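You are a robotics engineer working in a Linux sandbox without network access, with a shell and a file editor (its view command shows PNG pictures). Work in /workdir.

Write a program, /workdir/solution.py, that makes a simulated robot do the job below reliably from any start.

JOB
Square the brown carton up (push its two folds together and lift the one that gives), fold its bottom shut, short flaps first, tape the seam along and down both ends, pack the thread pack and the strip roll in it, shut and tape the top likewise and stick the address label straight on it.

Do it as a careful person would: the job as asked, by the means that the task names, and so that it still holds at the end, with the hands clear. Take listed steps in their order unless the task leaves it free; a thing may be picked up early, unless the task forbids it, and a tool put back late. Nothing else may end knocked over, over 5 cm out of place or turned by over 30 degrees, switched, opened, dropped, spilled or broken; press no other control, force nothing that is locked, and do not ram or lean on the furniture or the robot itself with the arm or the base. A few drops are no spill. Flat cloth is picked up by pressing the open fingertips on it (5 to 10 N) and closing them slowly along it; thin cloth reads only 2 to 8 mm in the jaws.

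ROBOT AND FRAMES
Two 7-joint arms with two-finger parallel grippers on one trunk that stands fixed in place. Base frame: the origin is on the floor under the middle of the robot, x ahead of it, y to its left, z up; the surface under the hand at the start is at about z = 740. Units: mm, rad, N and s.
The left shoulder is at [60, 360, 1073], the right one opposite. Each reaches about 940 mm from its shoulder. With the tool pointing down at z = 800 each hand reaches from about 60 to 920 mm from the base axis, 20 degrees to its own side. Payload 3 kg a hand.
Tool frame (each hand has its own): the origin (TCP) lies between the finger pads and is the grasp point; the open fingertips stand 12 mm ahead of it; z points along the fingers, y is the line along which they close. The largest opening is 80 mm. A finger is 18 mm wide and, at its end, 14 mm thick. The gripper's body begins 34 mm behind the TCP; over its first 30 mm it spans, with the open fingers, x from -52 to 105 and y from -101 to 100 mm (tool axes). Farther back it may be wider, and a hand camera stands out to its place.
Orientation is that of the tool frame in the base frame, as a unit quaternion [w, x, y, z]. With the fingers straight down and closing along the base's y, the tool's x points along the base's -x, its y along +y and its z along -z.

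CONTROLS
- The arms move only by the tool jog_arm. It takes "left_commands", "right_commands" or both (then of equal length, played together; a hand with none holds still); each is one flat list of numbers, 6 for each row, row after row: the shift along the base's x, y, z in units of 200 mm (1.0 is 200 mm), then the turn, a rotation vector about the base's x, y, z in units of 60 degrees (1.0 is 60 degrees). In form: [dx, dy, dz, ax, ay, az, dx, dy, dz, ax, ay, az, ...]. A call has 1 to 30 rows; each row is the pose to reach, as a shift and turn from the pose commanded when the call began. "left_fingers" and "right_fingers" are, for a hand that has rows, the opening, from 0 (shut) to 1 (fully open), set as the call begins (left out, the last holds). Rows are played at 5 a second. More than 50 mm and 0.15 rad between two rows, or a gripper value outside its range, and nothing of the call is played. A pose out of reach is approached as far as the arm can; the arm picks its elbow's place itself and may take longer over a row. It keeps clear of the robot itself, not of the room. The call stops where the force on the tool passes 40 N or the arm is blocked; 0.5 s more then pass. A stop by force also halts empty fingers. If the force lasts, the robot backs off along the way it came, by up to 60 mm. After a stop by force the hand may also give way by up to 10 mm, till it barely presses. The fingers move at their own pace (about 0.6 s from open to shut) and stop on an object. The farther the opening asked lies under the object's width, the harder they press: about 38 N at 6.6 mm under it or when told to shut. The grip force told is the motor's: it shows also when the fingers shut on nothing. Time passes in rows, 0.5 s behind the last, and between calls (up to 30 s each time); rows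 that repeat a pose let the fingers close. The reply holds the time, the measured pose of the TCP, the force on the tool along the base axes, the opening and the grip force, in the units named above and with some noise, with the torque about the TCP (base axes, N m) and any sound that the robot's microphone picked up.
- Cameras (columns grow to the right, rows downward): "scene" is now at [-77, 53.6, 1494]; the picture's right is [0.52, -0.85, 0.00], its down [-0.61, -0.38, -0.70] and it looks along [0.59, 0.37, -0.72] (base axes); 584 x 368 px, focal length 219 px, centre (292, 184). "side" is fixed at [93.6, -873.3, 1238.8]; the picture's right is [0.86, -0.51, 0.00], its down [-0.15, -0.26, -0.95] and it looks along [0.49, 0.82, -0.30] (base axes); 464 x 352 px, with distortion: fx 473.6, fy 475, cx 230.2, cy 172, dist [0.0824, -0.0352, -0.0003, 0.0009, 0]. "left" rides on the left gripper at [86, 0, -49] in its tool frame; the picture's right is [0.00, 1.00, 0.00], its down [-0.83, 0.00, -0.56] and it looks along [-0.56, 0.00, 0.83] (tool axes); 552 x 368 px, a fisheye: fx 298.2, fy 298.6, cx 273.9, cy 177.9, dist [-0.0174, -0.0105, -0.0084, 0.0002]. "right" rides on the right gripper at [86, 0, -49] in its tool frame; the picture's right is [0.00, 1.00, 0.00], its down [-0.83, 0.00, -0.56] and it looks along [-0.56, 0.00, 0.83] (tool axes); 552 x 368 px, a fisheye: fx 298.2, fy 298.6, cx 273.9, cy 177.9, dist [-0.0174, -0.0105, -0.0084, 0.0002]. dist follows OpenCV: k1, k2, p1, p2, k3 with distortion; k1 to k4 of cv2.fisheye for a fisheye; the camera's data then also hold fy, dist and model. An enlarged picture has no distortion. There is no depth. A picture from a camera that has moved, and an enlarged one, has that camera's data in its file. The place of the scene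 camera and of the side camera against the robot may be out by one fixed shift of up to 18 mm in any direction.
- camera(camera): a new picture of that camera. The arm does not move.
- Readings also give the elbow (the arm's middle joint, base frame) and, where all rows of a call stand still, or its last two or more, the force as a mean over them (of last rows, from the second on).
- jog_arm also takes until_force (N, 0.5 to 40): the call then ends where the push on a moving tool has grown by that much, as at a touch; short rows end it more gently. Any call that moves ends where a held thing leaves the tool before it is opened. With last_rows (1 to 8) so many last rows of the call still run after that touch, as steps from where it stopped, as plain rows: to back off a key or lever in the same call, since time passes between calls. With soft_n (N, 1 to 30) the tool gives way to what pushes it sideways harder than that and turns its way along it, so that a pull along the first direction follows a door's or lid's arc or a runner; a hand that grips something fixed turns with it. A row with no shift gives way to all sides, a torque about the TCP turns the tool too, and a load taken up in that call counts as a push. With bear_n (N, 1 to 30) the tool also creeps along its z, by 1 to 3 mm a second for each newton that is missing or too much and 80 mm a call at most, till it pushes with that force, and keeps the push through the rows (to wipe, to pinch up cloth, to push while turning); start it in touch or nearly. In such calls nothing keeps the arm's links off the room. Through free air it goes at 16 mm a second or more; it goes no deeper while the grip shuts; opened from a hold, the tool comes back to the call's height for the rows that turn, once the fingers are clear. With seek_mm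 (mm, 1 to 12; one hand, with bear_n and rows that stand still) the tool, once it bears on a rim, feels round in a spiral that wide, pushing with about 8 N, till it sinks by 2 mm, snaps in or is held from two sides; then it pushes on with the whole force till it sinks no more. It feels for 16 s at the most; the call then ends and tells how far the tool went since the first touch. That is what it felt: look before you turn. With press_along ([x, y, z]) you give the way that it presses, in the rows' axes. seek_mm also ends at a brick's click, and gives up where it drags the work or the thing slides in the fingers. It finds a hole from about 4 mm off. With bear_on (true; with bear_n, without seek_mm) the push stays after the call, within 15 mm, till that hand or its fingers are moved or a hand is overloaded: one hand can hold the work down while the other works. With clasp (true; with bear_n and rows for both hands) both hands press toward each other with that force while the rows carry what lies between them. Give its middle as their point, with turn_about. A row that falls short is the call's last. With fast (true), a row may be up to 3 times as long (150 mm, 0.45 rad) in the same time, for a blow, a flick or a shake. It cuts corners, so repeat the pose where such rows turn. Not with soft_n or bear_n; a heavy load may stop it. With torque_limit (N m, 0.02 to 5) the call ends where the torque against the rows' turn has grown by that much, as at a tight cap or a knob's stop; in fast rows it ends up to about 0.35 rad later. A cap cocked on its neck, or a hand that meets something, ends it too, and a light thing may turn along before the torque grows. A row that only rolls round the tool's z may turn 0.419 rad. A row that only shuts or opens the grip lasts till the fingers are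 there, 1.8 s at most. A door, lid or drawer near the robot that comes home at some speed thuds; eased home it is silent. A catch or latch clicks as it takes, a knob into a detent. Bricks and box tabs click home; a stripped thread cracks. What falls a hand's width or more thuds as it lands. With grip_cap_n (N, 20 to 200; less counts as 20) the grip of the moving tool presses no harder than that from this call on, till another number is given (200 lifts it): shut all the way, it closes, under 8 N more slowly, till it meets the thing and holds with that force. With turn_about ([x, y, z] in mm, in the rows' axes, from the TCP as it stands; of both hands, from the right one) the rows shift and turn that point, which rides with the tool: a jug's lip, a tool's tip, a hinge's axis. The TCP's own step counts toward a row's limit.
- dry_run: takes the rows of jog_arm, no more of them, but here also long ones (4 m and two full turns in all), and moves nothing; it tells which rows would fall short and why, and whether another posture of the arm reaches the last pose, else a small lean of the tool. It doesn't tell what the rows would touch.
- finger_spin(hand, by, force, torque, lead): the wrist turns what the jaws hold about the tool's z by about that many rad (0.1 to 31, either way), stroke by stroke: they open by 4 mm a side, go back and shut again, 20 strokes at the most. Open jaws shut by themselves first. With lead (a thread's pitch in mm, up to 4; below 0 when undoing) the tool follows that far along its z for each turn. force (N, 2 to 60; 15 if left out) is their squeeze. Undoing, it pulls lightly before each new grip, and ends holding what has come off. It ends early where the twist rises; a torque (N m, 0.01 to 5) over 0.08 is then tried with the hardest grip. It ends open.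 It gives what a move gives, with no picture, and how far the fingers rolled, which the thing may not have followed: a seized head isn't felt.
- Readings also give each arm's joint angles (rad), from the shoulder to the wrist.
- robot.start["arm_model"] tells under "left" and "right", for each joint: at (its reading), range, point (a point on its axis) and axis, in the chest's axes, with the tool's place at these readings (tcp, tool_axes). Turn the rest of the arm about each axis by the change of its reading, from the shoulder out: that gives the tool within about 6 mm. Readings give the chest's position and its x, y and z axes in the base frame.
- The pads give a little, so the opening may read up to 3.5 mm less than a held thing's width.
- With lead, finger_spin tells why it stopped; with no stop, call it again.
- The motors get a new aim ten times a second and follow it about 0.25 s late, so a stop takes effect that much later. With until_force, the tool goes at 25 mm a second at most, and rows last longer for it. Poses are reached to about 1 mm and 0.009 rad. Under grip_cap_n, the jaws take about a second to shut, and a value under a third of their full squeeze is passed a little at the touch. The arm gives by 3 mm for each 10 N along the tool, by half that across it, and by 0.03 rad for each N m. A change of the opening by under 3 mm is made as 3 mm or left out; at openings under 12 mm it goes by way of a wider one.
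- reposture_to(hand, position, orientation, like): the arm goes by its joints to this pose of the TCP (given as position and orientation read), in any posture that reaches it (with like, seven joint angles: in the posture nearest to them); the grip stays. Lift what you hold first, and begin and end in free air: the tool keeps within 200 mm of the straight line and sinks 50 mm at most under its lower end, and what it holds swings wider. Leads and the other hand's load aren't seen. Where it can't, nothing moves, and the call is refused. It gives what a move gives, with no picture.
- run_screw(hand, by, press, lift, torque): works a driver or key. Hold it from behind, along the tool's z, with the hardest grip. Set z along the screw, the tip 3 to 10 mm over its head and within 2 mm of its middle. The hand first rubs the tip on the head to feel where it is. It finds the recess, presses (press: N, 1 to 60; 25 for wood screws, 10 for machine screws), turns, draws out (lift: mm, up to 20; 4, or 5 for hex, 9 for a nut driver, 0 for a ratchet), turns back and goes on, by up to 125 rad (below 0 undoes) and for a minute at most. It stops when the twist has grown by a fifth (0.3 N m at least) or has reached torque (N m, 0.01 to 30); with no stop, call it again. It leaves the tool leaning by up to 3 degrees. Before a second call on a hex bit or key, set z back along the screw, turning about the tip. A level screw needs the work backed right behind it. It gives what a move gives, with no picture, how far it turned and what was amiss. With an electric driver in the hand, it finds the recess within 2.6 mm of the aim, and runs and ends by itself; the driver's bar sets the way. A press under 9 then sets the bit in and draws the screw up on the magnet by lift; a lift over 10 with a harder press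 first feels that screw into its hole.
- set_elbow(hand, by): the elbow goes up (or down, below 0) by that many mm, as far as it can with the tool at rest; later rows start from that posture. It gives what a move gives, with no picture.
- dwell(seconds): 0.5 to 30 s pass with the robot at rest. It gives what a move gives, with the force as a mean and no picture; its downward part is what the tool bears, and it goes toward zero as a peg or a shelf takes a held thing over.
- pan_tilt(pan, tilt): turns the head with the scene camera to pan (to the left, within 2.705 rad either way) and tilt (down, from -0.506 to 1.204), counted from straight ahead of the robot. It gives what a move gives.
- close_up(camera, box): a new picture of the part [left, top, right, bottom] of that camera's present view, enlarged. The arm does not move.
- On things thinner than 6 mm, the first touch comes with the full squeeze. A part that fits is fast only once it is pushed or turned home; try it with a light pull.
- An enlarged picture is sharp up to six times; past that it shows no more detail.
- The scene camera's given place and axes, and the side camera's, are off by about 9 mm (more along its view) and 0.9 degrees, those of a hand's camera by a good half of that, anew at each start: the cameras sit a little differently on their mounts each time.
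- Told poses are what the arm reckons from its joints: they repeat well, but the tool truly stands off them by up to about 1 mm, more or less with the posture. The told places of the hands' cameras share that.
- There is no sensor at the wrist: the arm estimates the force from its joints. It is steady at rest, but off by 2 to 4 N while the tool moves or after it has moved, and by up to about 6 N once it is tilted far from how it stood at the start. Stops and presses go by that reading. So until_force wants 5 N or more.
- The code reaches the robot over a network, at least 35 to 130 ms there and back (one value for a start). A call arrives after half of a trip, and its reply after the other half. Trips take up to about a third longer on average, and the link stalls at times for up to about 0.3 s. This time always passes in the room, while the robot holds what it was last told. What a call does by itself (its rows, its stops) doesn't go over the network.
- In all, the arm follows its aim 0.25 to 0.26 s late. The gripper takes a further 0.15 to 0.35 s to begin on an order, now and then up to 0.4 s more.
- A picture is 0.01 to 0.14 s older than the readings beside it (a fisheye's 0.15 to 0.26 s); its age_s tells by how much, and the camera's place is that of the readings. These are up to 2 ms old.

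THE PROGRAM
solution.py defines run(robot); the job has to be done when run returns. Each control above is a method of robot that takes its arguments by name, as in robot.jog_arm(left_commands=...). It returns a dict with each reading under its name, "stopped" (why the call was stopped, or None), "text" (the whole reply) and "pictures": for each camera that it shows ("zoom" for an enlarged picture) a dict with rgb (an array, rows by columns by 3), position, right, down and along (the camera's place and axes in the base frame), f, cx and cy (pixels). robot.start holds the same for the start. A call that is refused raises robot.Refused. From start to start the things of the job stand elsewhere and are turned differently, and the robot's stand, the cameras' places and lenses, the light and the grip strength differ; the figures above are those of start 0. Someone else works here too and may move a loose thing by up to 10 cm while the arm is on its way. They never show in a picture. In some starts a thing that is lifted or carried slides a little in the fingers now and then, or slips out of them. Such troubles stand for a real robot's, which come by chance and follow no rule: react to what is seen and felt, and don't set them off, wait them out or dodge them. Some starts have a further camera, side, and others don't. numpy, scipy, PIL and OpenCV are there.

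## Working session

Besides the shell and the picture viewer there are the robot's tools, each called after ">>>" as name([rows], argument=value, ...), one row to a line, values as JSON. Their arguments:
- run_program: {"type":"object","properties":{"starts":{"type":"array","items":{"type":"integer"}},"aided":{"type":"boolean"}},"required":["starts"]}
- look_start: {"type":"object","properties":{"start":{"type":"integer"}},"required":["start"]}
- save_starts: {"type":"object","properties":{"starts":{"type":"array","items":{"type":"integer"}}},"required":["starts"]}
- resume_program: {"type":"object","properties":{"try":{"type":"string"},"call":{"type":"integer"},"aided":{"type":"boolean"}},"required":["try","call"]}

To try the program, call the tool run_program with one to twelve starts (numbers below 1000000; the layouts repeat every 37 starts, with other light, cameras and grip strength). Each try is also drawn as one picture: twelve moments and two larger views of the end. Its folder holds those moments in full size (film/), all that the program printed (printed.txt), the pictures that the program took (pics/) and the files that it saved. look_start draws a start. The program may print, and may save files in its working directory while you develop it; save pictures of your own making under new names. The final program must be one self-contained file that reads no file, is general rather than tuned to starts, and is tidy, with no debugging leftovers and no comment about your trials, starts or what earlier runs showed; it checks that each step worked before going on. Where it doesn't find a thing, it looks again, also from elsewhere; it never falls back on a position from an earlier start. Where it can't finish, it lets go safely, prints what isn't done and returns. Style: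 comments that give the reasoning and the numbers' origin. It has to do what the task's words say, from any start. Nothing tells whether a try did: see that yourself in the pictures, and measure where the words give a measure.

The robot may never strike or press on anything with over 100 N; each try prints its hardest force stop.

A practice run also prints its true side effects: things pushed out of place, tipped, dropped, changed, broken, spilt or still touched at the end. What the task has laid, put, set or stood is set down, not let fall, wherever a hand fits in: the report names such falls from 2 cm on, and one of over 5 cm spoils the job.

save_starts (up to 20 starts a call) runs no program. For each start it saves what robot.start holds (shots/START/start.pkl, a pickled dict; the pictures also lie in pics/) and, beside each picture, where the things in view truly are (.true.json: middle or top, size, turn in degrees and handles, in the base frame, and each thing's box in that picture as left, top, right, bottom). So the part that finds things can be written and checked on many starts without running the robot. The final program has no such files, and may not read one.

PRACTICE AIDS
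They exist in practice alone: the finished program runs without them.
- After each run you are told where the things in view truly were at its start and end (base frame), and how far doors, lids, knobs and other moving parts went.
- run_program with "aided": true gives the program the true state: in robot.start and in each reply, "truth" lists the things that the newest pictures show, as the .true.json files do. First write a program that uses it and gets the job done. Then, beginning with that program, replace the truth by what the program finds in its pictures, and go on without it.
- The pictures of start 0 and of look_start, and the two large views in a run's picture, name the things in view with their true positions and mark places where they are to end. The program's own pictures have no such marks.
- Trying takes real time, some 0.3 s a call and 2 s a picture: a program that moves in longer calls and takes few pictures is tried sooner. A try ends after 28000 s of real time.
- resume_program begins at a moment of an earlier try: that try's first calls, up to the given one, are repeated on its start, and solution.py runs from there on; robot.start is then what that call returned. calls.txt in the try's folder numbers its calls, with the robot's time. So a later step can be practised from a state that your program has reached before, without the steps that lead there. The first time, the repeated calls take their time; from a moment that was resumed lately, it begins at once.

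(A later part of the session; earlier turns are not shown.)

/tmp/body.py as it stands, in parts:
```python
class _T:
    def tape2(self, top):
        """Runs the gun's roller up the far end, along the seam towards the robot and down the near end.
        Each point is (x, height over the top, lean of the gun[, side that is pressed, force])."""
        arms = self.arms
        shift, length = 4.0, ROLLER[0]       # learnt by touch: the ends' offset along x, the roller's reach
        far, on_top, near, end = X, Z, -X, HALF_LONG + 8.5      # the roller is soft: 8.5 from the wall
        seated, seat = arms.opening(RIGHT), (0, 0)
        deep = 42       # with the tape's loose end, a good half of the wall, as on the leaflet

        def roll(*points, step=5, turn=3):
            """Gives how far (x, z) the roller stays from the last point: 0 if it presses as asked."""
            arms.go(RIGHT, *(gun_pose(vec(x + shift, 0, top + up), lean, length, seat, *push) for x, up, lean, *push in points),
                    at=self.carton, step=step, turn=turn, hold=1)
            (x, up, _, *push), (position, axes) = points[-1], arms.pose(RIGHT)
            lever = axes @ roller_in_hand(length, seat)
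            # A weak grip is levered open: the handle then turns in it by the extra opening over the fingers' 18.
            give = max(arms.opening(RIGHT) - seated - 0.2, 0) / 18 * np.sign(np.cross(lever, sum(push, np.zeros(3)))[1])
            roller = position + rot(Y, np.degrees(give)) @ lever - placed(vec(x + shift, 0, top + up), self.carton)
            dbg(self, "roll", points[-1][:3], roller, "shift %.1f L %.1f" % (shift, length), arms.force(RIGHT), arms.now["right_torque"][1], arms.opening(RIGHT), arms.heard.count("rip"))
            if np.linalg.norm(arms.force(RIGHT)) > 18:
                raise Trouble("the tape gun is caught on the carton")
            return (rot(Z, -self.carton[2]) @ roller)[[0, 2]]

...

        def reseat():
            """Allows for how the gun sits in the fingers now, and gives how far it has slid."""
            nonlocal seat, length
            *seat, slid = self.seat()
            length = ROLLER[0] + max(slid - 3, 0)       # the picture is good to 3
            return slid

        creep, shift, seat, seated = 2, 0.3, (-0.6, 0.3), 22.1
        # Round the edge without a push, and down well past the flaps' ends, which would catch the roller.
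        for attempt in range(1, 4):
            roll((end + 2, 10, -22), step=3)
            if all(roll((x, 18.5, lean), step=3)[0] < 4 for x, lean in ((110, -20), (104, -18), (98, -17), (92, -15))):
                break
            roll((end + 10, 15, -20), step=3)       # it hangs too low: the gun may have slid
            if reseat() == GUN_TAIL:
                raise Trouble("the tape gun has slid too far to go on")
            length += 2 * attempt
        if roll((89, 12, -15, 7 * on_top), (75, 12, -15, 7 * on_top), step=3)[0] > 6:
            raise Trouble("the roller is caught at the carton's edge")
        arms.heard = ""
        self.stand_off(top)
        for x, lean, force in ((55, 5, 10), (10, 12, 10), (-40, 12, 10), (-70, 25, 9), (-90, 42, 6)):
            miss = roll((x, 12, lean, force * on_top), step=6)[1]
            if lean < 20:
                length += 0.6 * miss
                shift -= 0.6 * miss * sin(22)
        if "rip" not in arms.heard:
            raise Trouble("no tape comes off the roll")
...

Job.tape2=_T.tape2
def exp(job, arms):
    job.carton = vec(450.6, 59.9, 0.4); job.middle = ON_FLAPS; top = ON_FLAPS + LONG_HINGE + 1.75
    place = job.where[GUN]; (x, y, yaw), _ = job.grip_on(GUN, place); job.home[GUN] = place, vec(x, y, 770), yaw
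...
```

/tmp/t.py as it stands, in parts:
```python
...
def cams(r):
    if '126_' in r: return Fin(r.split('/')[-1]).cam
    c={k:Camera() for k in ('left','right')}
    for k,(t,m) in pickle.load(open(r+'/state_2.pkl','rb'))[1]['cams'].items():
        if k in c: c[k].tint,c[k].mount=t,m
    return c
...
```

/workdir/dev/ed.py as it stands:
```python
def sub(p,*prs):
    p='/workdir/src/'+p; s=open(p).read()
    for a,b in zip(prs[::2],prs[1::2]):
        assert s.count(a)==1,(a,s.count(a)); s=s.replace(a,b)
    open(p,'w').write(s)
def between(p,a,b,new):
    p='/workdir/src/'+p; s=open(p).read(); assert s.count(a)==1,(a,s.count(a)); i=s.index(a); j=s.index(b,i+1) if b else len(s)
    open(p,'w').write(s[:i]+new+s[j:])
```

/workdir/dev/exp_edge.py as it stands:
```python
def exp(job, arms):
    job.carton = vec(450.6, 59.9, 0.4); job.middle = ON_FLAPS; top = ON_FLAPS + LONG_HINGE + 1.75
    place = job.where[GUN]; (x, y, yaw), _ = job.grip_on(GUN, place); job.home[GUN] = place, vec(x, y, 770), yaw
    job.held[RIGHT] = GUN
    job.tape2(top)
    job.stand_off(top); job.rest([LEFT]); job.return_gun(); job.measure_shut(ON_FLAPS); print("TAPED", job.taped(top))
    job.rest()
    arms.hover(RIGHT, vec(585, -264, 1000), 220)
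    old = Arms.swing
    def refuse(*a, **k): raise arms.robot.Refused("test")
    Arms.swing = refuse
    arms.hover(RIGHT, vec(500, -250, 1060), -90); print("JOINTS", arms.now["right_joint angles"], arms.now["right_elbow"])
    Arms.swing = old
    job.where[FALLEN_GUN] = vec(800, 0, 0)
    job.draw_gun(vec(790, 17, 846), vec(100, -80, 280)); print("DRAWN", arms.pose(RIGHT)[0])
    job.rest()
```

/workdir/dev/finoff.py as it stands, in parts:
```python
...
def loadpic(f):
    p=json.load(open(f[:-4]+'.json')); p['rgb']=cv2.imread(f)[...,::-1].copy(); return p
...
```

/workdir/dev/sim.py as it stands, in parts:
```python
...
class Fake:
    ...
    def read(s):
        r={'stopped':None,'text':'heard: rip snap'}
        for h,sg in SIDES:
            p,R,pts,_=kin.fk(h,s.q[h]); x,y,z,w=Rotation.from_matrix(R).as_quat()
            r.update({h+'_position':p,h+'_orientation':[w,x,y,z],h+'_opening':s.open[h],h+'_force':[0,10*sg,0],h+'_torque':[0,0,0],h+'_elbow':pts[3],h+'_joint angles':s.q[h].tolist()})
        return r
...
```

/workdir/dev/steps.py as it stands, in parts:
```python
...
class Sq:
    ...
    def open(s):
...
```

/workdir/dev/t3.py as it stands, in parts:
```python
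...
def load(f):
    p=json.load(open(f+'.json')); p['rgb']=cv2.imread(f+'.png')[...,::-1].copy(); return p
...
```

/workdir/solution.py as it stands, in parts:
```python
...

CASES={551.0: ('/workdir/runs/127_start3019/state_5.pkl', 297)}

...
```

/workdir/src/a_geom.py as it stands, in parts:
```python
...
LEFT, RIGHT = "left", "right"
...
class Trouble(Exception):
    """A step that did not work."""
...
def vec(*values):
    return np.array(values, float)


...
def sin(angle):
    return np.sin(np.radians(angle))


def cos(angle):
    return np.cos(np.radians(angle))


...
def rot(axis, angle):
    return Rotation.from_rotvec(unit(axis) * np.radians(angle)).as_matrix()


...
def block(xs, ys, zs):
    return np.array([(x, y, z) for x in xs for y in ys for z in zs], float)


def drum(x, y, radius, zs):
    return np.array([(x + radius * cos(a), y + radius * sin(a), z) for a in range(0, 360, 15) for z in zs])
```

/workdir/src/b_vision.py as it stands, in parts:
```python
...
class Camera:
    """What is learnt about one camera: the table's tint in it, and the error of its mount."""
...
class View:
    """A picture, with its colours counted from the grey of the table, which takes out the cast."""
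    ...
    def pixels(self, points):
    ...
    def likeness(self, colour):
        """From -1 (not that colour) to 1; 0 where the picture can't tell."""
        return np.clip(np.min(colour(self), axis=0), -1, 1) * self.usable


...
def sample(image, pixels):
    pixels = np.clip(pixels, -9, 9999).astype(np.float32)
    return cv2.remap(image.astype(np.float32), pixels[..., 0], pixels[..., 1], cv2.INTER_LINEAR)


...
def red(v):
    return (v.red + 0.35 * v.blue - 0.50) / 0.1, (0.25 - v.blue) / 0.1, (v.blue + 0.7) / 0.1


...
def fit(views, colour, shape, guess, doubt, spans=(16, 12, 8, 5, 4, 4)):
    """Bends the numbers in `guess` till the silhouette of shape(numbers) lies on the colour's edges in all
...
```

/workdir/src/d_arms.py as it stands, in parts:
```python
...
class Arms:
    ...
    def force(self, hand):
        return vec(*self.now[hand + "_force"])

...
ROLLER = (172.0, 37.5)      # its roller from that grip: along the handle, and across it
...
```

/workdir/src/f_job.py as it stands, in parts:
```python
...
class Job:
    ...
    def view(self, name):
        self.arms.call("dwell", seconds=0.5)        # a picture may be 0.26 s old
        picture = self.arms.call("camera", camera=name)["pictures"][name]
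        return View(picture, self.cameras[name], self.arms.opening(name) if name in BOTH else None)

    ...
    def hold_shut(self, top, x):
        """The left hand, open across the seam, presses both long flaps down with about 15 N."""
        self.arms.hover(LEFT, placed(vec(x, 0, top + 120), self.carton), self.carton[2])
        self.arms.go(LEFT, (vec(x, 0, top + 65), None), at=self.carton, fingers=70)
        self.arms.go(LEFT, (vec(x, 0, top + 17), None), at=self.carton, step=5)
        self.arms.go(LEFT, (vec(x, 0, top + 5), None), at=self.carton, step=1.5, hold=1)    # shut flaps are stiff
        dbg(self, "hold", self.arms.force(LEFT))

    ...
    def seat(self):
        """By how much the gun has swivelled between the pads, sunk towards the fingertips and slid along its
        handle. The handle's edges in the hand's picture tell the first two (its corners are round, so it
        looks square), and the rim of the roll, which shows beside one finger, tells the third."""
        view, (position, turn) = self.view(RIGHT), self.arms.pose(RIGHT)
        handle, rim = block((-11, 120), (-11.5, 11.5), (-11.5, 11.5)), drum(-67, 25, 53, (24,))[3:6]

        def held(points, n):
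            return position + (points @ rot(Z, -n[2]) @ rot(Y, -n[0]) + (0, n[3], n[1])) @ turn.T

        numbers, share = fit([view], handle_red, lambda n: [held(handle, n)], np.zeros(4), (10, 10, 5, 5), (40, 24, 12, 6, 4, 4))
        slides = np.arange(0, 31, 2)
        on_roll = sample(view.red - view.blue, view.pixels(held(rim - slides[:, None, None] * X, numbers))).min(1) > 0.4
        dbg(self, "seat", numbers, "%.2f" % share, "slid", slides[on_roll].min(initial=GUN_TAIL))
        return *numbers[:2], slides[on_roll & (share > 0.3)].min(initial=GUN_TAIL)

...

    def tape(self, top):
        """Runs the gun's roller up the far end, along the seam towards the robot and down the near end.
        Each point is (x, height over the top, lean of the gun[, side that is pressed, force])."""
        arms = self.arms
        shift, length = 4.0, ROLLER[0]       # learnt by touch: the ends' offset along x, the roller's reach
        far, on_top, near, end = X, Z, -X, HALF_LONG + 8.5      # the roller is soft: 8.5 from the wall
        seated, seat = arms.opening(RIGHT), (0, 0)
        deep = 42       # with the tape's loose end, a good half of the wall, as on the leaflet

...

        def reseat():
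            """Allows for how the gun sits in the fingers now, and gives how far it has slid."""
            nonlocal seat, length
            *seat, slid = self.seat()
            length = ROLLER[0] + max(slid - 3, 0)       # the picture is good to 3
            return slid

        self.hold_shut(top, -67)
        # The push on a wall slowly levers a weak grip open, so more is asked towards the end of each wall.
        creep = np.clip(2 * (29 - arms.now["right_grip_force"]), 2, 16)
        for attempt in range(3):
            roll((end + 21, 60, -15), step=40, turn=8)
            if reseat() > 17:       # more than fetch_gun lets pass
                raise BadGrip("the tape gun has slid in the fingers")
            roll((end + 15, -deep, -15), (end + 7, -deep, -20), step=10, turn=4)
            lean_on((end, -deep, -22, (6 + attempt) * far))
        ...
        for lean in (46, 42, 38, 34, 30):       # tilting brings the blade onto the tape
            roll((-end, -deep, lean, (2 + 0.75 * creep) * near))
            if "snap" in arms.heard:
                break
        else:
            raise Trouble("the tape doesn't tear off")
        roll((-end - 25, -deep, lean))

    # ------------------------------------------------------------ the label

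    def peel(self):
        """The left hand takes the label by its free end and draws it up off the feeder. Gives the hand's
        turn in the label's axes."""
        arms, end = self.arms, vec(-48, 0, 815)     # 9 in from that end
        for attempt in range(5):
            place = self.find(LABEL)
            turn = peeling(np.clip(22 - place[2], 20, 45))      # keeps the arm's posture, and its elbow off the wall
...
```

View /workdir/dev/m.png

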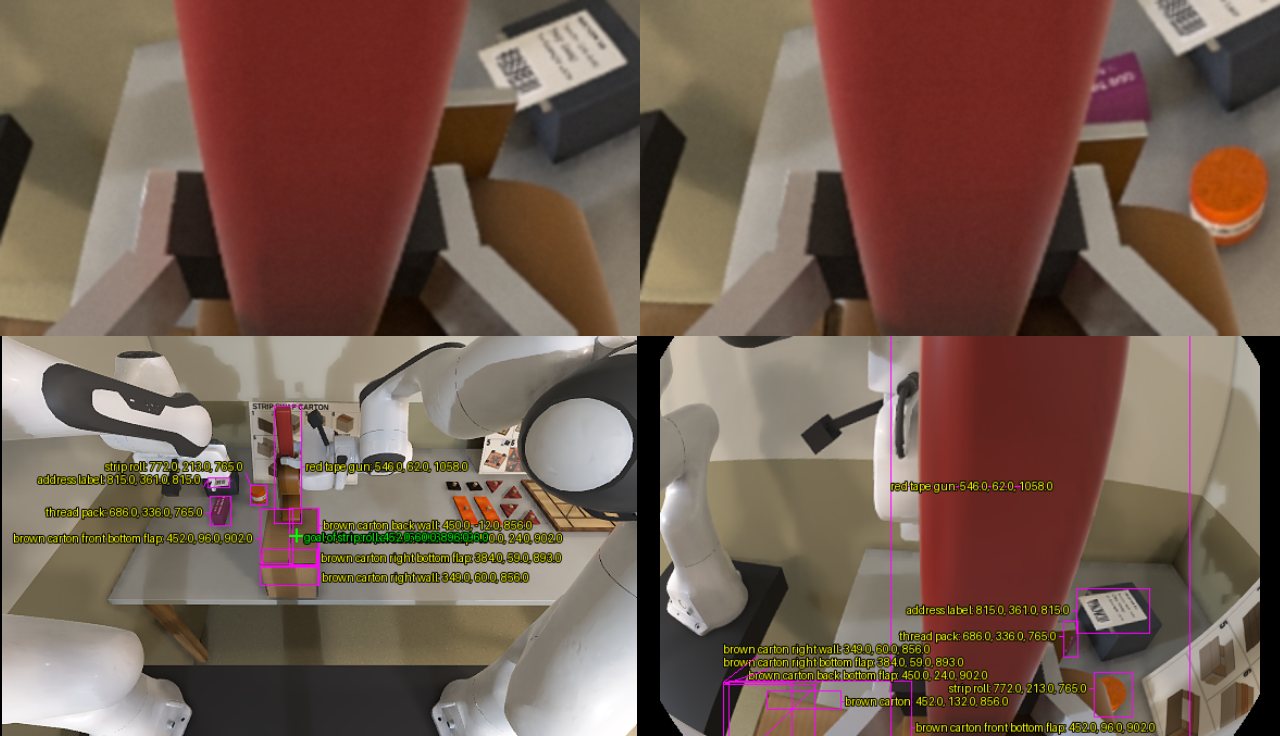

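```bash
cd /workdir && cat dev/finoff.py dev/off.py dev/seat_t.py | head -120; grep -n "class View" -A48 src/b_vision.py; grep -n "^def sample" -A12 src/b_vision.py; grep -n "^def drum" -A6 src/*.py; grep -n "def handle_red\|def tape_\|^def .*(red" -A3 src/*.py | head -50
```

```text
# offline helpers for runs of the final build
import glob,json,os,pickle,sys
src=''.join(open(f).read() for f in sorted(glob.glob('/workdir/src/*.py')))
exec(src)
np.set_printoptions(precision=1,suppress=True,linewidth=200)
def dbg(job,*a): print('   ',*a)
def loadpic(f):
    p=json.load(open(f[:-4]+'.json')); p['rgb']=cv2.imread(f)[...,::-1].copy(); return p
class Fin:
    def __init__(s,r):
        s.dir=glob.glob('/workdir/runs/'+r)[0]
        cams=[c for c in map(str.split,open(s.dir+'/calls.txt')) if c[3]=='camera']
        pics=sorted(f for f in glob.glob(s.dir+'/pics/*.png') if not os.path.basename(f).startswith('000'))
        s.pic={int(c[0]):f for c,f in zip(cams,pics[-len(cams):])}
        s.cam={c:Camera() for c in('scene','left','right')}
        st=s.dir+'/cams.pkl'
        if not os.path.exists(st):
            ns=sorted(s.pic)
            for n in ns[:3]: s.view(n)
            names=[s.name(n) for n in ns]
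            i=max(i for i in range(len(ns)) if names[i:i+6]==['left']*3+['right']*3 and all(abs(loadpic(s.pic[n])['position'][2]-1091)<8 for n in ns[i:i+6]))
            views=[s.view(n) for n in ns[i:i+6]]
            flat,_=search(views[0],brown,FLAT.solids,vec(455,105),60,range(-10,11,5))
            for _ in range(2):
                def shape(n):
                    s.cam['left'].mount,s.cam['right'].mount=n[3:9],n[9:]; return rigid(FLAT.solids)(n[:3])
                n,share=fit(views,brown,shape,np.r_[flat,s.cam['left'].mount,s.cam['right'].mount],(15,15,4,*(5,5,10,.6,.6,.6)*2)); shape(n); flat=n[:3]
            print('calibrated',n,share)
            pickle.dump({c:(v.tint,v.mount) for c,v in s.cam.items()},open(st,'wb'))
        for c,(t,m) in pickle.load(open(st,'rb')).items(): s.cam[c].tint,s.cam[c].mount=t,m
    def name(s,n): return s.pic[n].split('_')[-1][:-4]
    def view(s,n,opening=80):
        c=s.name(n); return View(loadpic(s.pic[n]),s.cam[c],None if c=='scene' else opening)
def overlay(v,solids,f=None):
    im=np.clip(v.data['rgb']*1.4,0,255).astype(np.uint8); w,n=outline(v,solids)
    for u,vv in v.pixels(w@np.vstack(solids)):
        if 0<=u<im.shape[1]-1 and 0<=vv<im.shape[0]-1: im[int(round(vv)),int(round(u))]=(0,255,0)
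    if f: cv2.imwrite(f,im[...,::-1])
    return im
def gunspot(v,place):
    out=[]
    for i,lie in enumerate(FALLEN_GUN.lies):
        p=place
        for span in (200,20): p,mark=search(v,FALLEN_GUN.colour,lie.solids,p,span,lie.yaws,lie.plate)
        out.append((mark,i,p))
    return sorted(out,key=lambda o:-o[0])
import glob,json,os
exec(open('/workdir/dev/vt.py').read())
for f in('c_things','d_arms','e_plan'): exec(open(f'/workdir/src/{f}.py').read())
def loadpic(f):
    p=json.load(open(f+'.json')); p['rgb']=cv2.imread(f+'.png')[...,::-1].copy(); return p
class Run:
    def __init__(s,r):
        s.dir=(glob.glob(f'/workdir/runs/{r}') or glob.glob(f'/workdir/runs/{r}*'))[0]; s.L=[json.loads(l) for l in open(s.dir+'/log.jsonl')]
        pics=sorted(f[:-4] for f in glob.glob(s.dir+'/pics/*.png') if not os.path.basename(f).startswith('000'))
        cams=[l for l in s.L if l['name']=='camera']; s.pic={l['n']:(f,l['args']['camera']) for l,f in zip(cams,pics[-len(cams):])}
        s.cam={c:Camera() for c in('scene','left','right')}
        st=sorted(glob.glob(s.dir+'/state_*.pkl') or glob.glob('/workdir/runs/109_'+s.dir.split('_')[-1]+'/state_*.pkl') or glob.glob('/workdir/runs/07[79]_'+s.dir.split('_')[-1]+'/state_*.pkl'),key=lambda f:int(f.split('_')[-1][:-4]))[-1]
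        for c,(t,m) in pickle.load(open(st,'rb'))[1]['cams'].items(): s.cam[c].tint,s.cam[c].mount=t,m
    def now(s,n):
        d={}
        for l in s.L:
            if l['n']<=n: d.update(l['r'])
        return d
    def truth(s,n): return {t['name']:t for t in s.now(n)['truth']}
    def view(s,n):
        f,c=s.pic[n]; return View(loadpic(f),s.cam[c],s.now(n).get(c+'_opening') if c!='scene' else None)
exec(open('dev/off.py').read())
import re,sys
np.set_printoptions(precision=1,suppress=True)
def handle_red(v): return (v.red + 0.8 * v.blue - 0.25) / 0.1, (0.25 - v.blue) / 0.1
def closed(v): return cv2.morphologyEx(np.min(red(v),axis=0), cv2.MORPH_CLOSE, np.ones((1, 25))),
handle = block((-11, 120), (-11.5, 11.5), (-11.5, 11.5))
for d in sorted(glob.glob('runs/090_*')+glob.glob('runs/103_*')):
    R=Run(d.split('/')[1]); out=[]
    for n,(f,c) in R.pic.items():
        now=R.now(n)
        if c=='right' and 21<now['right_opening']<23.5 and abs(now['right_position'][1]+190)<8 and now['right_position'][2]>1100:
            w,x,y,z=now['right_orientation']; turn=Rotation.from_quat([x,y,z,w]).as_matrix(); position=vec(*now['right_position'])
            shape=lambda n:[position + (handle @ rot(Z, -n[2]) @ rot(Y, -n[0]) + (0, n[3], n[1])) @ turn.T]
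            v=R.view(n); g=R.truth(n).get('red tape gun')
            t=''
            if g:
                h=(vec(*g['handles'][0])-position)@turn; c=(vec(*g['centre'])-position)@turn
                sw=np.degrees(np.arctan2(c[2]-h[2],h[0]-c[0])); t='true %.1f %.1f'%(sw,h[2]+h[0]*np.tan(np.radians(sw)))
            print(d[5:],n,t,*['%s %.2f'%(a[:2],s) for a,s in (fit([v],col,shape,np.zeros(4),(10,10,5,5),(40,24,12,6,4,4)) for col in (handle_red,))])
12:class View:
13-    """A picture, with its colours counted from the grey of the table, which takes out the cast."""
14-
15-    def __init__(self, picture, camera, opening=None):
16-        self.data, self.camera = picture, camera
17-        self.position = vec(*picture["position"])
18-        self.axes = np.column_stack([picture[k] for k in ("right", "down", "along")])
19-        rgb = cv2.GaussianBlur(picture["rgb"].astype(np.float32), (0, 0), 0.8) + 4    # 4 calms black
20-        red, green, blue = np.log(rgb).transpose(2, 0, 1)
21-        rows, columns = np.indices(red.shape)
22-        self.usable = np.ones(red.shape, np.float32)
23-        if opening is not None:     # a hand's picture has black corners, and its fingers from row 245 on
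24-            aside = np.abs(columns - picture["cx"])
25-            self.usable[(rows > 245) & ((aside > 1.1 * opening) | (rows > 320))] = 0
26-            self.usable[np.hypot(aside, rows - picture["cy"]) > 290] = 0
27-        colours = np.dstack([red - green, blue - green, np.log(rgb.mean(2))])
28-        top = self.from_above(np.dstack([colours, self.usable]), grid((340, 900), (-450, 450), 8), TABLE)
29-        table = top[top[..., 3] > 0.99][:, :3]
30-        if camera.tint is None:
31-            camera.tint = np.median(table[:, :2], axis=0)
32-        grey = table[np.abs(table[:, :2] - camera.tint).max(1) < 0.12, 2]
33-        level = np.median(grey if len(grey) > 50 else colours[..., 2])
34-        self.red, self.blue, self.light = (colours - (*camera.tint, level)).astype(np.float32).transpose(2, 0, 1)
35-
36-    def seen_from(self, points):
37-        """Points in the camera's axes."""
38-        mount = self.camera.mount
39-        return ((points - self.position) @ self.axes - mount[:3]) @ Rotation.from_rotvec(
40-            np.radians(mount[3:])).as_matrix()
41-
42-    def pixels(self, points):
43-        x, y, z = np.moveaxis(self.seen_from(points), -1, 0)
44-        d = self.data
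45-        if d.get("model") == "fisheye":
46-            r = np.hypot(x, y) + 1e-9
47-            t = np.minimum(np.arctan2(r, z), 1.3)
48-            scale = t * np.polyval([*d["dist"][::-1], 1], t * t) / r
49-        else:
50-            scale = 1 / np.maximum(z, 1)
51-        return np.stack([d["cx"] + d["f"] * x * scale, d["cy"] + d.get("fy", d["f"]) * y * scale], -1)
52-
53-    def from_above(self, image, cells, height):
54-        """The image as it lies on a level plane; zero where the camera doesn't see."""
55-        return sample(image, self.pixels(np.dstack([cells, np.full(cells.shape[:2], height)])))
56-
57-    def likeness(self, colour):
58-        """From -1 (not that colour) to 1; 0 where the picture can't tell."""
59-        return np.clip(np.min(colour(self), axis=0), -1, 1) * self.usable
60-
66:def sample(image, pixels):
67-    pixels = np.clip(pixels, -9, 9999).astype(np.float32)
68-    return cv2.remap(image.astype(np.float32), pixels[..., 0], pixels[..., 1], cv2.INTER_LINEAR)
69-
70-
71-# Each limit lies about half way between the thing's (red, blue) and what surrounds it: table (0, 0),
72-# card (0.2, -0.3), the gun's red (0.95, -0.1), its tape (0.37, -0.65), pack (0.7, 0.55), roll (0.7, -1.5).
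73-def brown(v):
74-    return (v.red - 0.10) / 0.05, (v.red - v.blue - 0.27) / 0.1, (0.55 - v.red) / 0.05
75-
76-
77-def card(v):
78-    """Brown, or the pale brown (0.09, -0.1) of an upright face that catches the light."""
src/a_geom.py:70:def drum(x, y, radius, zs):
src/a_geom.py-71-    return np.array([(x + radius * cos(a), y + radius * sin(a), z) for a in range(0, 360, 15) for z in zs])
src/a_geom.py-72-
src/b_vision.py:87:def handle_red(v):
src/b_vision.py-88-    """The gun's handle from near by, along with its highlights, which are paler."""
src/b_vision.py-89-    return (v.red + 0.8 * v.blue - 0.25) / 0.1, (0.25 - v.blue) / 0.1
src/b_vision.py-90-
```

```bash
cd /workdir && cat > dev/seats.py <<'E'
exec(open('dev/finoff.py').read())
B=np.array([[0,1,0],[-cos(34),0,-sin(34)],[-sin(34),0,cos(34)]]).T
handle = block((-11, 120), (-11.5, 11.5), (-11.5, 11.5))
out=[]
for d in sorted(glob.glob('runs/118_*')+glob.glob('runs/120_*')+glob.glob('runs/12[678]_*')):
    st=sorted(glob.glob(d+'/state_*.pkl') or glob.glob('runs/127_'+d.split('_')[-1]+'/state_5.pkl'),key=lambda f:int(f.split('_')[-1][:-4]))
    cam=Camera()
    if st: cam.tint,cam.mount=pickle.load(open(st[-1],'rb'))[1]['cams']['right']
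    elif os.path.exists(d+'/cams.pkl'): cam.tint,cam.mount=pickle.load(open(d+'/cams.pkl','rb'))['right']
    else: continue
    if cam.tint is None: continue
    for f in sorted(glob.glob(d+'/pics/*_right.json')):
        p=json.load(open(f))
        if not(0.78<p['along'][1]<0.86 and p['position'][2]>1080 and abs(p['right'][0])>0.8): continue
        v=View(loadpic(f[:-5]+'.png'),cam,22)
        if v.red[100:200,260:300].mean()<0.5: continue
        turn=v.axes@B.T; position=v.position-turn@vec(86,0,-49)
        def held(points, n): return position + (points @ rot(Z, -n[2]) @ rot(Y, -n[0]) + (0, n[3], n[1])) @ turn.T
        n,share=fit([v], handle_red, lambda n: [held(handle, n)], np.zeros(4), (10, 10, 5, 5), (40, 24, 12, 6, 4, 4))
        out.append((f[5:-11].replace('/pics',''),v,position,turn,n,share))
pickle.dump([(a,v.data,v.camera.tint,v.camera.mount,*r) for a,v,*r in out],open('/tmp/seats.pkl','wb')); print(len(out))
E
python3 dev/seats.py; cat > dev/seats2.py <<'E'
exec(open('dev/finoff.py').read())
S=pickle.load(open('/tmp/seats.pkl','rb')); ims=[]; res=[]
def tape_brown(v): return (v.red - v.blue - 0.55) / 0.15, (0.6 - v.red) / 0.05, (v.blue + 1.15) / 0.15
for name,data,t,m,position,turn,n,share in S:
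    cam=Camera(); cam.tint,cam.mount=t,m; v=View(data,cam,None)
    def held(points, n): return position + (points @ rot(Z, -n[2]) @ rot(Y, -n[0]) + (0, n[3], n[1])) @ turn.T
    slides=np.arange(-6,31,1)
    like=v.likeness(tape_brown)
    A=slice(3,7)
    ins,outs=(sample(like, v.pixels(held(drum(-67,25,r,(24,))[A] - slides[:, None, None] * X, n))).mean(1) for r in (51,56))
    sc=(ins-outs)/2
    old=sample(v.red - v.blue, v.pixels(held(drum(-67, 25, 53, (24,))[3:6] - slides[:, None, None] * X, n))).min(1) > 0.4
    res.append((name,slides[old].min(initial=110),slides[sc.argmax()],round(float(sc.max()),2),round(share,2)))
    im=np.clip(data['rgb']*1.6,0,255).astype(np.uint8)
    for r,c in ((51,(0,255,0)),(56,(0,0,255))):
        for u,w in v.pixels(held(drum(-67,25,r,(24,))[A]-slides[sc.argmax()]*X,n)): cv2.circle(im,(int(u),int(w)),1,c,-1)
    im=im[230:,320:480].copy(); cv2.putText(im,'%s %d %.2f'%(name[9:],res[-1][2],res[-1][3]),(2,10),0,0.38,(255,255,0)); ims.append(im)
print(' '.join('%d/%d/%.1f'%r[1:4] for r in res))
odd=[i for i,r in enumerate(res) if r[3]<0.7 or abs(r[2])>4 or r[0][:3] in('127','128')]
for i in odd: print(res[i])
sel=[ims[i] for i in (odd+list(range(0,len(ims),5)))[:32]]; sel+=[sel[0]*0]*(-len(sel)%8)
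cv2.imwrite('dev/m.png',np.vstack([np.hstack(sel[i:i+8]) for i in range(0,len(sel),8)])[...,::-1])
E
python3 dev/seats2.py
```

```text
153
-1/0/0.7 -2/2/0.7 -1/-1/0.7 -1/2/0.7 -1/1/0.6 -2/1/0.7 0/0/0.6 0/1/0.7 -1/1/0.6 -1/2/0.6 -1/2/0.7 -1/1/0.7 -1/2/0.7 -1/2/0.7 0/3/0.6 -1/2/0.7 0/3/0.7 -1/2/0.7 1/3/0.7 0/3/0.7 0/2/0.7 -1/2/0.7 2/4/0.7 2/4/0.7 3/4/0.7 2/5/0.7 -1/-1/0.7 -2/1/0.7 0/3/0.7 0/1/0.7 0/3/0.6 0/3/0.6 2/5/0.6 2/4/0.6 3/5/0.6 2/5/0.6 3/6/0.6 2/4/0.6 2/3/0.5 2/3/0.6 0/6/0.5 2/6/0.5 -2/-2/0.6 -2/-1/0.6 0/1/0.6 -1/0/0.6 2/5/0.7 2/5/0.7 2/5/0.7 2/4/0.7 0/3/0.6 0/3/0.6 0/1/0.6 -1/1/0.6 1/4/0.6 0/2/0.6 -2/0/0.7 -2/-1/0.7 -1/-1/0.7 -1/2/0.7 0/2/0.7 0/1/0.7 1/3/0.7 0/0/0.7 -1/2/0.7 -2/0/0.7 -1/-1/0.7 -1/1/0.7 -1/2/0.6 0/1/0.6 1/4/0.7 1/4/0.7 1/4/0.7 1/4/0.7 -1/2/0.7 -1/1/0.7 0/2/0.7 0/2/0.7 0/3/0.7 0/2/0.7 0/2/0.7 -1/2/0.7 0/3/0.7 0/2/0.7 1/4/0.5 2/4/0.5 1/4/0.5 1/3/0.5 -1/2/0.6 -1/-1/0.6 0/1/0.7 0/3/0.7 1/3/0.7 1/3/0.7 1/4/0.7 1/4/0.6 1/4/0.7 2/5/0.6 1/3/0.7 1/3/0.7 2/5/0.8 1/4/0.7 2/5/0.6 2/2/0.6 2/5/0.7 1/3/0.7 1/1/0.6 0/3/0.7 0/1/0.6 -1/2/0.7 -1/2/0.6 -2/3/0.6 1/3/0.7 1/3/0.7 0/3/0.7 0/3/0.7 1/4/0.7 1/3/0.7 -1/2/0.7 -1/2/0.7 0/2/0.7 -1/2/0.7 -1/0/0.7 -1/1/0.8 1/3/0.6 1/3/0.6 1/3/0.7 1/2/0.6 0/3/0.7 0/0/0.7 1/2/0.7 0/2/0.7 -1/-1/0.7 -1/-1/0.7 0/1/0.7 -1/0/0.7 1/3/0.7 1/3/0.7 0/3/0.6 0/3/0.6 2/3/0.5 1/3/0.5 1/3/0.5 2/3/0.5 10/9/0.7 2/2/0.7 2/0/0.7 6/4/0.7 0/3/0.7 0/-1/0.8 1/4/0.7 0/-1/0.7 -2/8/0.8
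('118_start1999/329', np.int64(-1), np.int64(0), 0.66, np.float64(0.94))
('118_start1999/551', np.int64(-1), np.int64(-1), 0.65, np.float64(1.0))
('118_start1999/557', np.int64(-1), np.int64(2), 0.68, np.float64(1.0))
('118_start2001/299', np.int64(-1), np.int64(1), 0.64, np.float64(0.75))
('118_start2001/305', np.int64(-2), np.int64(1), 0.68, np.float64(0.81))
('118_start2004/270', np.int64(0), np.int64(0), 0.62, np.float64(0.9))
('118_start2004/277', np.int64(0), np.int64(1), 0.66, np.float64(0.96))
('118_start2004/496', np.int64(-1), np.int64(1), 0.61, np.float64(0.91))
('118_start2004/502', np.int64(-1), np.int64(2), 0.62, np.float64(0.94))
('118_start2005/341', np.int64(-1), np.int64(2), 0.68, np.float64(0.92))
('118_start2005/347', np.int64(-1), np.int64(1), 0.69, np.float64(0.94))
('118_start2005/606', np.int64(-1), np.int64(2), 0.68, np.float64(0.94))
('118_start2005/612', np.int64(-1), np.int64(2), 0.65, np.float64(0.94))
('118_start2007/269', np.int64(0), np.int64(3), 0.64, np.float64(0.95))
('118_start2007/275', np.int64(-1), np.int64(2), 0.68, np.float64(1.0))
('118_start2007/493', np.int64(0), np.int64(3), 0.66, np.float64(1.0))
('118_start2007/499', np.int64(-1), np.int64(2), 0.66, np.float64(1.0))
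('118_start2012/585', np.int64(2), np.int64(5), 0.7, np.float64(1.0))
('118_start2015/315', np.int64(-1), np.int64(-1), 0.66, np.float64(0.94))
('118_start2015/540', np.int64(0), np.int64(3), 0.68, np.float64(1.0))
('118_start2018/364', np.int64(0), np.int64(3), 0.63, np.float64(1.0))
('118_start2018/370', np.int64(0), np.int64(3), 0.58, np.float64(1.0))
('118_start2018/585', np.int64(2), np.int64(5), 0.59, np.float64(1.0))
('118_start2018/592', np.int64(2), np.int64(4), 0.6, np.float64(1.0))
('118_start2023/359', np.int64(3), np.int64(5), 0.64, np.float64(0.93))
('118_start2023/366', np.int64(2), np.int64(5), 0.61, np.float64(0.89))
('118_start2023/613', np.int64(3), np.int64(6), 0.6, np.float64(0.91))
('118_start2023/620', np.int64(2), np.int64(4), 0.55, np.float64(0.91))
('118_start2025/328', np.int64(2), np.int64(3), 0.53, np.float64(0.95))
('118_start2025/334', np.int64(2), np.int64(3), 0.57, np.float64(1.0))
('118_start2025/550', np.int64(0), np.int64(6), 0.45, np.float64(1.0))
('118_start2025/556', np.int64(2), np.int64(6), 0.48, np.float64(1.0))
('118_start2031/297', np.int64(-2), np.int64(-2), 0.57, np.float64(0.95))
('118_start2031/303', np.int64(-2), np.int64(-1), 0.6, np.float64(0.92))
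('118_start2031/526', np.int64(0), np.int64(1), 0.58, np.float64(0.88))
('118_start2031/532', np.int64(-1), np.int64(0), 0.62, np.float64(0.89))
('120_start1003/315', np.int64(2), np.int64(5), 0.71, np.float64(1.0))
('120_start1003/322', np.int64(2), np.int64(5), 0.7, np.float64(1.0))
('120_start1003/569', np.int64(2), np.int64(5), 0.72, np.float64(1.0))
('120_start1004/303', np.int64(0), np.int64(3), 0.63, np.float64(1.0))
('120_start1004/309', np.int64(0), np.int64(3), 0.63, np.float64(1.0))
('120_start1004/585', np.int64(0), np.int64(1), 0.64, np.float64(1.0))
('120_start1004/591', np.int64(-1), np.int64(1), 0.62, np.float64(1.0))
('120_start1004/678', np.int64(1), np.int64(4), 0.62, np.float64(1.0))
('120_start1004/684', np.int64(0), np.int64(2), 0.64, np.float64(1.0))
('120_start1007/534', np.int64(-1), np.int64(-1), 0.67, np.float64(1.0))
('120_start1007/540', np.int64(-1), np.int64(2), 0.68, np.float64(1.0))
('120_start1017/570', np.int64(1), np.int64(3), 0.65, np.float64(1.0))
('120_start1017/576', np.int64(0), np.int64(0), 0.67, np.float64(1.0))
('120_start1020/346', np.int64(-2), np.int64(0), 0.67, np.float64(0.98))
('120_start1023/330', np.int64(-1), np.int64(2), 0.62, np.float64(0.98))
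('120_start1023/336', np.int64(0), np.int64(1), 0.56, np.float64(0.98))
('120_start2000/615', np.int64(1), np.int64(4), 0.68, np.float64(1.0))
('120_start2000/621', np.int64(1), np.int64(4), 0.68, np.float64(1.0))
('120_start2011/327', np.int64(1), np.int64(4), 0.5, np.float64(0.95))
('120_start2011/333', np.int64(2), np.int64(4), 0.53, np.float64(0.97))
('120_start2011/550', np.int64(1), np.int64(4), 0.49, np.float64(1.0))
('120_start2011/556', np.int64(1), np.int64(3), 0.53, np.float64(1.0))
('120_start2016/380', np.int64(-1), np.int64(2), 0.63, np.float64(0.97))
('120_start2016/386', np.int64(-1), np.int64(-1), 0.64, np.float64(0.97))
('120_start2016/630', np.int64(0), np.int64(1), 0.66, np.float64(1.0))
('120_start2016/636', np.int64(0), np.int64(3), 0.65, np.float64(1.0))
('120_start2024/343', np.int64(1), np.int64(3), 0.67, np.float64(0.98))
('120_start2024/566', np.int64(1), np.int64(4), 0.67, np.float64(1.0))
('120_start2024/572', np.int64(1), np.int64(4), 0.6, np.float64(1.0))
('120_start2024/650', np.int64(1), np.int64(4), 0.66, np.float64(1.0))
('120_start2024/656', np.int64(2), np.int64(5), 0.62, np.float64(1.0))
('126_start2997/529', np.int64(2), np.int64(5), 0.75, np.float64(0.9))
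('126_start3012/432', np.int64(2), np.int64(5), 0.61, np.float64(0.96))
('126_start3012/438', np.int64(2), np.int64(2), 0.58, np.float64(0.98))
('126_start3012/651', np.int64(2), np.int64(5), 0.67, np.float64(1.0))
('126_start3013/320', np.int64(1), np.int64(1), 0.63, np.float64(0.93))
('126_start3013/326', np.int64(0), np.int64(3), 0.67, np.float64(0.96))
('126_start3016/307', np.int64(0), np.int64(1), 0.62, np.float64(0.81))
('126_start3016/314', np.int64(-1), np.int64(2), 0.67, np.float64(0.8))
('126_start3016/558', np.int64(-1), np.int64(2), 0.64, np.float64(0.78))
('126_start3016/564', np.int64(-2), np.int64(3), 0.64, np.float64(0.78))
('126_start3019/350', np.int64(1), np.int64(3), 0.67, np.float64(1.0))
('126_start3019/435', np.int64(0), np.int64(3), 0.68, np.float64(1.0))
('126_start3019/519', np.int64(1), np.int64(4), 0.65, np.float64(1.0))
('126_start3019/525', np.int64(1), np.int64(3), 0.69, np.float64(1.0))
('126_start3020/302', np.int64(-1), np.int64(2), 0.69, np.float64(0.96))
('126_start3025/388', np.int64(1), np.int64(3), 0.6, np.float64(0.98))
('126_start3025/394', np.int64(1), np.int64(3), 0.58, np.float64(0.98))
('126_start3025/610', np.int64(1), np.int64(3), 0.66, np.float64(0.98))
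('126_start3025/616', np.int64(1), np.int64(2), 0.59, np.float64(1.0))
('126_start3027/276', np.int64(0), np.int64(0), 0.69, np.float64(1.0))
('126_start3027/578', np.int64(1), np.int64(2), 0.67, np.float64(1.0))
('126_start3029/305', np.int64(-1), np.int64(-1), 0.65, np.float64(0.96))
('126_start3029/311', np.int64(-1), np.int64(-1), 0.67, np.float64(0.96))
('126_start3029/528', np.int64(0), np.int64(1), 0.68, np.float64(1.0))
('126_start3029/534', np.int64(-1), np.int64(0), 0.69, np.float64(1.0))
('126_start3031/306', np.int64(1), np.int64(3), 0.66, np.float64(0.98))
('126_start3031/312', np.int64(1), np.int64(3), 0.68, np.float64(1.0))
('126_start3031/534', np.int64(0), np.int64(3), 0.63, np.float64(1.0))
('126_start3031/540', np.int64(0), np.int64(3), 0.61, np.float64(1.0))
('126_start3033/324', np.int64(2), np.int64(3), 0.54, np.float64(1.0))
('126_start3033/330', np.int64(1), np.int64(3), 0.53, np.float64(1.0))
('126_start3033/545', np.int64(1), np.int64(3), 0.54, np.float64(1.0))
('126_start3033/551', np.int64(2), np.int64(3), 0.5, np.float64(1.0))
('127_start3008/310', np.int64(10), np.int64(9), 0.67, np.float64(0.33))
('127_start3008/338', np.int64(2), np.int64(2), 0.69, np.float64(0.98))
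('127_start3008/346', np.int64(2), np.int64(0), 0.68, np.float64(1.0))
('127_start3008/356', np.int64(6), np.int64(4), 0.72, np.float64(1.0))
('127_start3013/306', np.int64(0), np.int64(3), 0.66, np.float64(0.95))
('127_start3013/313', np.int64(0), np.int64(-1), 0.75, np.float64(1.0))
('127_start3019/327', np.int64(1), np.int64(4), 0.67, np.float64(0.98))
('127_start3019/334', np.int64(0), np.int64(-1), 0.71, np.float64(1.0))
('128_start3019/349', np.int64(-2), np.int64(8), 0.75, np.float64(0.98))
```

View /workdir/dev/m.png

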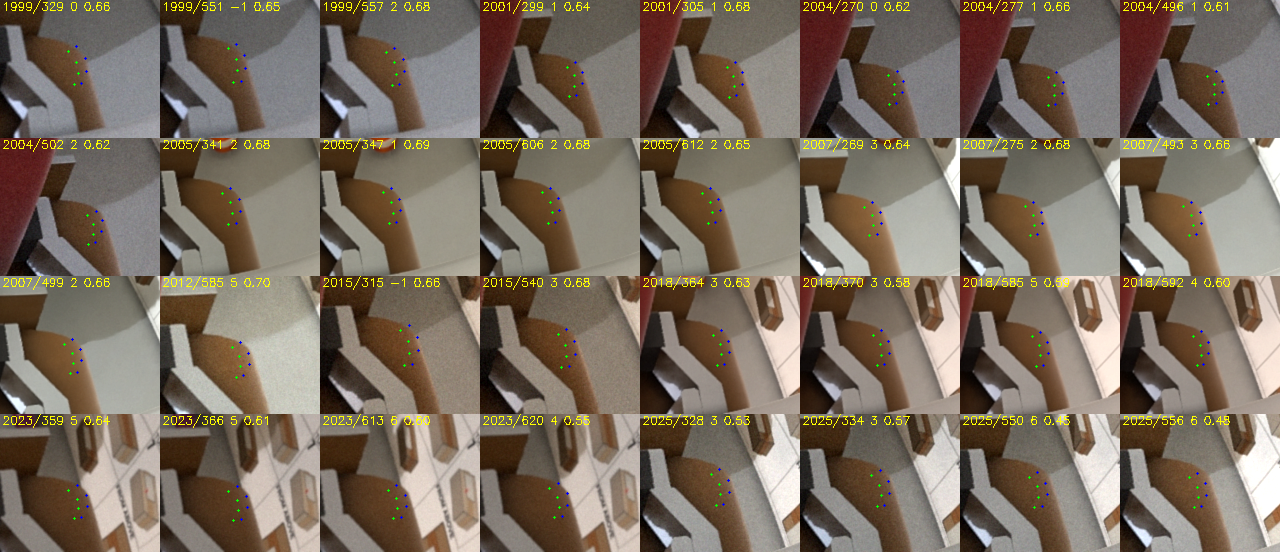

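```bash
cd /workdir && cat > dev/seats3.py <<'E'
exec(open('dev/finoff.py').read())
S=pickle.load(open('/tmp/seats.pkl','rb')); res=[]
for name,data,t,m,position,turn,n,share in S:
    cam=Camera(); cam.tint,cam.mount=t,m; v=View(data,cam,22)
    def held(points, n): return position + (points @ rot(Z, -n[2]) @ rot(Y, -n[0]) + (0, n[3], n[1])) @ turn.T
    slides=np.arange(0,31,1)
    c=sample(v.red - v.blue, v.pixels(held(drum(-67, 25, 53, (24,))[3:6] - slides[:, None, None] * X, n)))
    res.append(int(slides[(np.abs(c-0.85)<0.45).all(1)].min(initial=110)))
    if name[:3]=='128' or name=='127_start3019/334': print(name,(100*c[:16]).astype(int).tolist())
print(res)
E
python3 dev/seats3.py
```

```text
127_start3019/334 [[52, 58, 68], [67, 61, 71], [72, 63, 72], [74, 65, 73], [75, 68, 75], [77, 72, 77], [78, 75, 79], [79, 76, 81], [81, 77, 81], [83, 78, 80], [83, 79, 80], [82, 80, 81], [83, 81, 83], [82, 82, 82], [81, 83, 80], [81, 82, 79]]
128_start3019/349 [[232, 210, 108], [223, 123, 85], [209, 56, 61], [147, 22, 49], [72, 10, 49], [25, 12, 53], [8, 23, 59], [8, 41, 64], [26, 55, 68], [55, 62, 72], [75, 67, 76], [81, 70, 79], [83, 73, 81], [85, 76, 83], [86, 78, 86], [87, 82, 88]]
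[0, 0, 0, 0, 0, 0, 0, 0, 0, 0, 0, 0, 0, 0, 0, 0, 0, 0, 1, 0, 0, 0, 2, 2, 3, 2, 0, 0, 0, 0, 0, 0, 2, 2, 3, 2, 3, 2, 2, 2, 0, 2, 0, 0, 0, 0, 2, 2, 2, 2, 0, 0, 0, 0, 1, 0, 0, 0, 0, 0, 0, 0, 1, 0, 0, 0, 0, 0, 0, 0, 1, 1, 1, 1, 0, 0, 0, 0, 0, 0, 0, 0, 0, 0, 1, 2, 1, 1, 0, 0, 0, 0, 1, 1, 1, 1, 1, 2, 1, 1, 2, 1, 2, 2, 2, 1, 1, 0, 0, 0, 0, 0, 1, 1, 0, 0, 1, 1, 0, 0, 0, 0, 0, 0, 1, 1, 1, 1, 0, 0, 1, 0, 0, 0, 0, 0, 1, 1, 0, 0, 2, 1, 1, 2, 10, 2, 2, 6, 0, 0, 1, 0, 9]
```

```bash
cd /workdir && python3 - <<'E'
exec(open('dev/ed.py').read())
sub('f_job.py','''        slides = np.arange(0, 31, 2)
        on_roll = sample(view.red - view.blue, view.pixels(held(rim - slides[:, None, None] * X, numbers))).min(1) > 0.4
''','''        slides = np.arange(31)
        warmth = sample(view.red - view.blue, view.pixels(held(rim - slides[:, None, None] * X, numbers)))
        on_roll = ((warmth > 0.4) & (warmth < 1.3)).all(1)      # the strip roll, which may lie behind it, has 2.2
''','''max(slid - 3, 0)       # the picture is good to 3''','''max(slid - 2, 0)       # the picture is good to 2''',
'''        for attempt in range(1, 4):
''','''        for attempt in range(1, 5):
''','''            length += 2 * attempt
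        if roll((89, 12, -15, 7 * on_top), (75, 12, -15, 7 * on_top), step=3)[0] > 6:
            raise Trouble("the roller is caught at the carton's edge")
''','''            length = max(length, ROLLER[0] + 5 * attempt)
        behind, over = roll((89, 12, -15, 7 * on_top), (75, 12, -15, 7 * on_top), step=3)
        if behind > 6:
            raise Trouble("the roller is caught at the carton's edge")
        length += max(over - 4, 0)      # the flaps' spring accounts for up to 4
''','''arms.force(RIGHT)) > 18:''','''arms.force(RIGHT)) > 24:''')
s=open('/workdir/src/f_job.py').read()
t=s[s.index('    def tape(self, top):'):s.index('    # ------------------------------------------------------------ the label')]
a=t.index('        self.hold_shut(top, -67)'); b=t.index('        # Round the edge')
t=t[:a]+'        creep, shift, seat, seated = 2, 0.3, (-0.6, 0.3), 22.1\n'+t[b:]
t=t.replace('def tape(','def tape2(')
open('/tmp/body.py','w').write('class _T:\n'+t+'\nJob.tape2=_T.tape2\n'+open('/workdir/dev/exp_edge.py').read())
E
python3 dev/multi.py 5 127_start3019:297 < /tmp/body.py
```

```text
(no output)
```

>>> resume_program(try="127_start3019", call=297)

```text
start 3019: the program ran to its end; ended at 750 s after 97 calls; force stops 0; side effects: none; picture: runs/129_start3019/film.png
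truly, at the start (base frame, mm): brown carton middle [723.0, 24.0, 742.0], turned -90.0 degrees; thread pack middle [601.0, 247.0, 765.0], turned 115.0 degrees; brown carton inside top [683.0, 24.0, 813.0], turned -90.0 degrees; strip roll middle [772.0, 213.0, 765.0], turned 8.0 degrees; address label middle [815.0, 361.0, 815.0], turned -81.0 degrees; brown carton right bottom flap middle [645.0, -146.0, 744.0], turned to -0.0 degrees (shut 90.0, open 0.0); brown carton back bottom flap middle [641.0, -116.0, 751.0], turned to 0.0 degrees (shut 90.0, open 0.0); red tape gun middle [684.0, -318.0, 769.0], turned 12.0 degrees; brown carton right wall middle [722.0, -146.0, 744.0], turned to 2.0 degrees (shut 90.0, open 0.0); brown carton back wall middle [722.0, -116.0, 751.0], turned to 178.0 degrees (shut 90.0, open 0.0); brown carton back top flap middle [803.0, -116.0, 751.0], turned to 0.0 degrees (shut 90.0, open 0.0); brown carton front bottom flap middle [641.0, 24.0, 742.0], turned to 0.0 degrees (shut 90.0, open 0.0); brown carton left bottom flap middle [645.0, 54.0, 748.0], turned to 0.0 degrees (shut 90.0, open 0.0); brown carton left wall middle [723.0, 54.0, 748.0], turned to 2.0 degrees (shut 90.0, open 0.0); brown carton front top flap middle [804.0, 24.0, 742.0], turned to 0.0 degrees (shut 90.0, open 0.0); brown carton left top flap middle [800.0, 54.0, 748.0], turned to 0.0 degrees (shut 90.0, open 0.0)
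truly, at the end (base frame, mm): brown carton middle [453.0, 131.0, 856.0], turned -180.0 degrees; thread pack middle [686.0, 336.0, 765.0], turned 180.0 degrees; brown carton inside top [453.0, 59.0, 896.0], turned -180.0 degrees; strip roll middle [772.0, 213.0, 765.0], turned 8.0 degrees; address label middle [815.0, 361.0, 815.0], turned -81.0 degrees; brown carton front bottom flap middle [453.0, 95.0, 902.0], turned to 90.4 degrees (shut 90.0, open 0.0); brown carton right bottom flap middle [386.0, 58.0, 896.0], turned to 93.3 degrees (shut 90.0, open 0.0); brown carton left bottom flap middle [519.0, 60.0, 895.0], turned to 95.7 degrees (shut 90.0, open 0.0); brown carton right wall middle [350.0, 58.0, 856.0], turned to 89.0 degrees (shut 90.0, open 0.0); brown carton back bottom flap middle [451.0, 23.0, 902.0], turned to 90.5 degrees (shut 90.0, open 0.0); brown carton front top flap middle [453.0, 131.0, 775.0], turned to 0.2 degrees (shut 90.0, open 0.0); brown carton left wall middle [554.0, 59.0, 856.0], turned to 89.0 degrees (shut 90.0, open 0.0); brown carton back wall middle [451.0, -13.0, 856.0], turned to 91.0 degrees (shut 90.0, open 0.0); brown carton right top flap middle [350.0, 59.0, 779.0], turned to 0.0 degrees (shut 90.0, open 0.0); red tape gun middle [685.0, -316.0, 769.0], turned 12.0 degrees
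truly, parts that move: brown carton right bottom flap turns from 90 (shut) to 0 (open) degrees: -0 at the start, -0 to 93.6 on the way, 93.3 at the end; brown carton back bottom flap turns from 90 (shut) to 0 (open) degrees: 0 at the start, 0 to 90.6 on the way, 90.5 at the end; brown carton right wall turns from 90 (shut) to 0 (open) degrees: 2 at the start, 2 to 89 on the way, 89 at the end; brown carton back wall turns from 90 (shut) to 0 (open) degrees: 178 at the start, 91 to 178 on the way, 91 at the end; brown carton back top flap turns from 90 (shut) to 0 (open) degrees: 0 at the start, 0 to 1 on the way, 0.6 at the end; brown carton front bottom flap turns from 90 (shut) to 0 (open) degrees: 0 at the start, 0 to 90.4 on the way, 90.4 at the end; brown carton left bottom flap turns from 90 (shut) to 0 (open) degrees: 0 at the start, 0 to 95.7 on the way, 95.7 at the end; brown carton left wall turns from 90 (shut) to 0 (open) degrees: 2 at the start, 2 to 89 on the way, 89 at the end
                                                                                                                                                                                                                                                                                                                                                                                                                                                                                                                                                                                                                                                                                                                                                                                                                                                                                                                                                                                                                                                                                                                                                                                                                                                                                                                                                                                                                                                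                                                                                                                                                                                                                                                                                                                                                                                                                                                                                                                                                                                                                                                                                                                                                                                                                                                                                                                                                                                                                                                                                                                                                END
```

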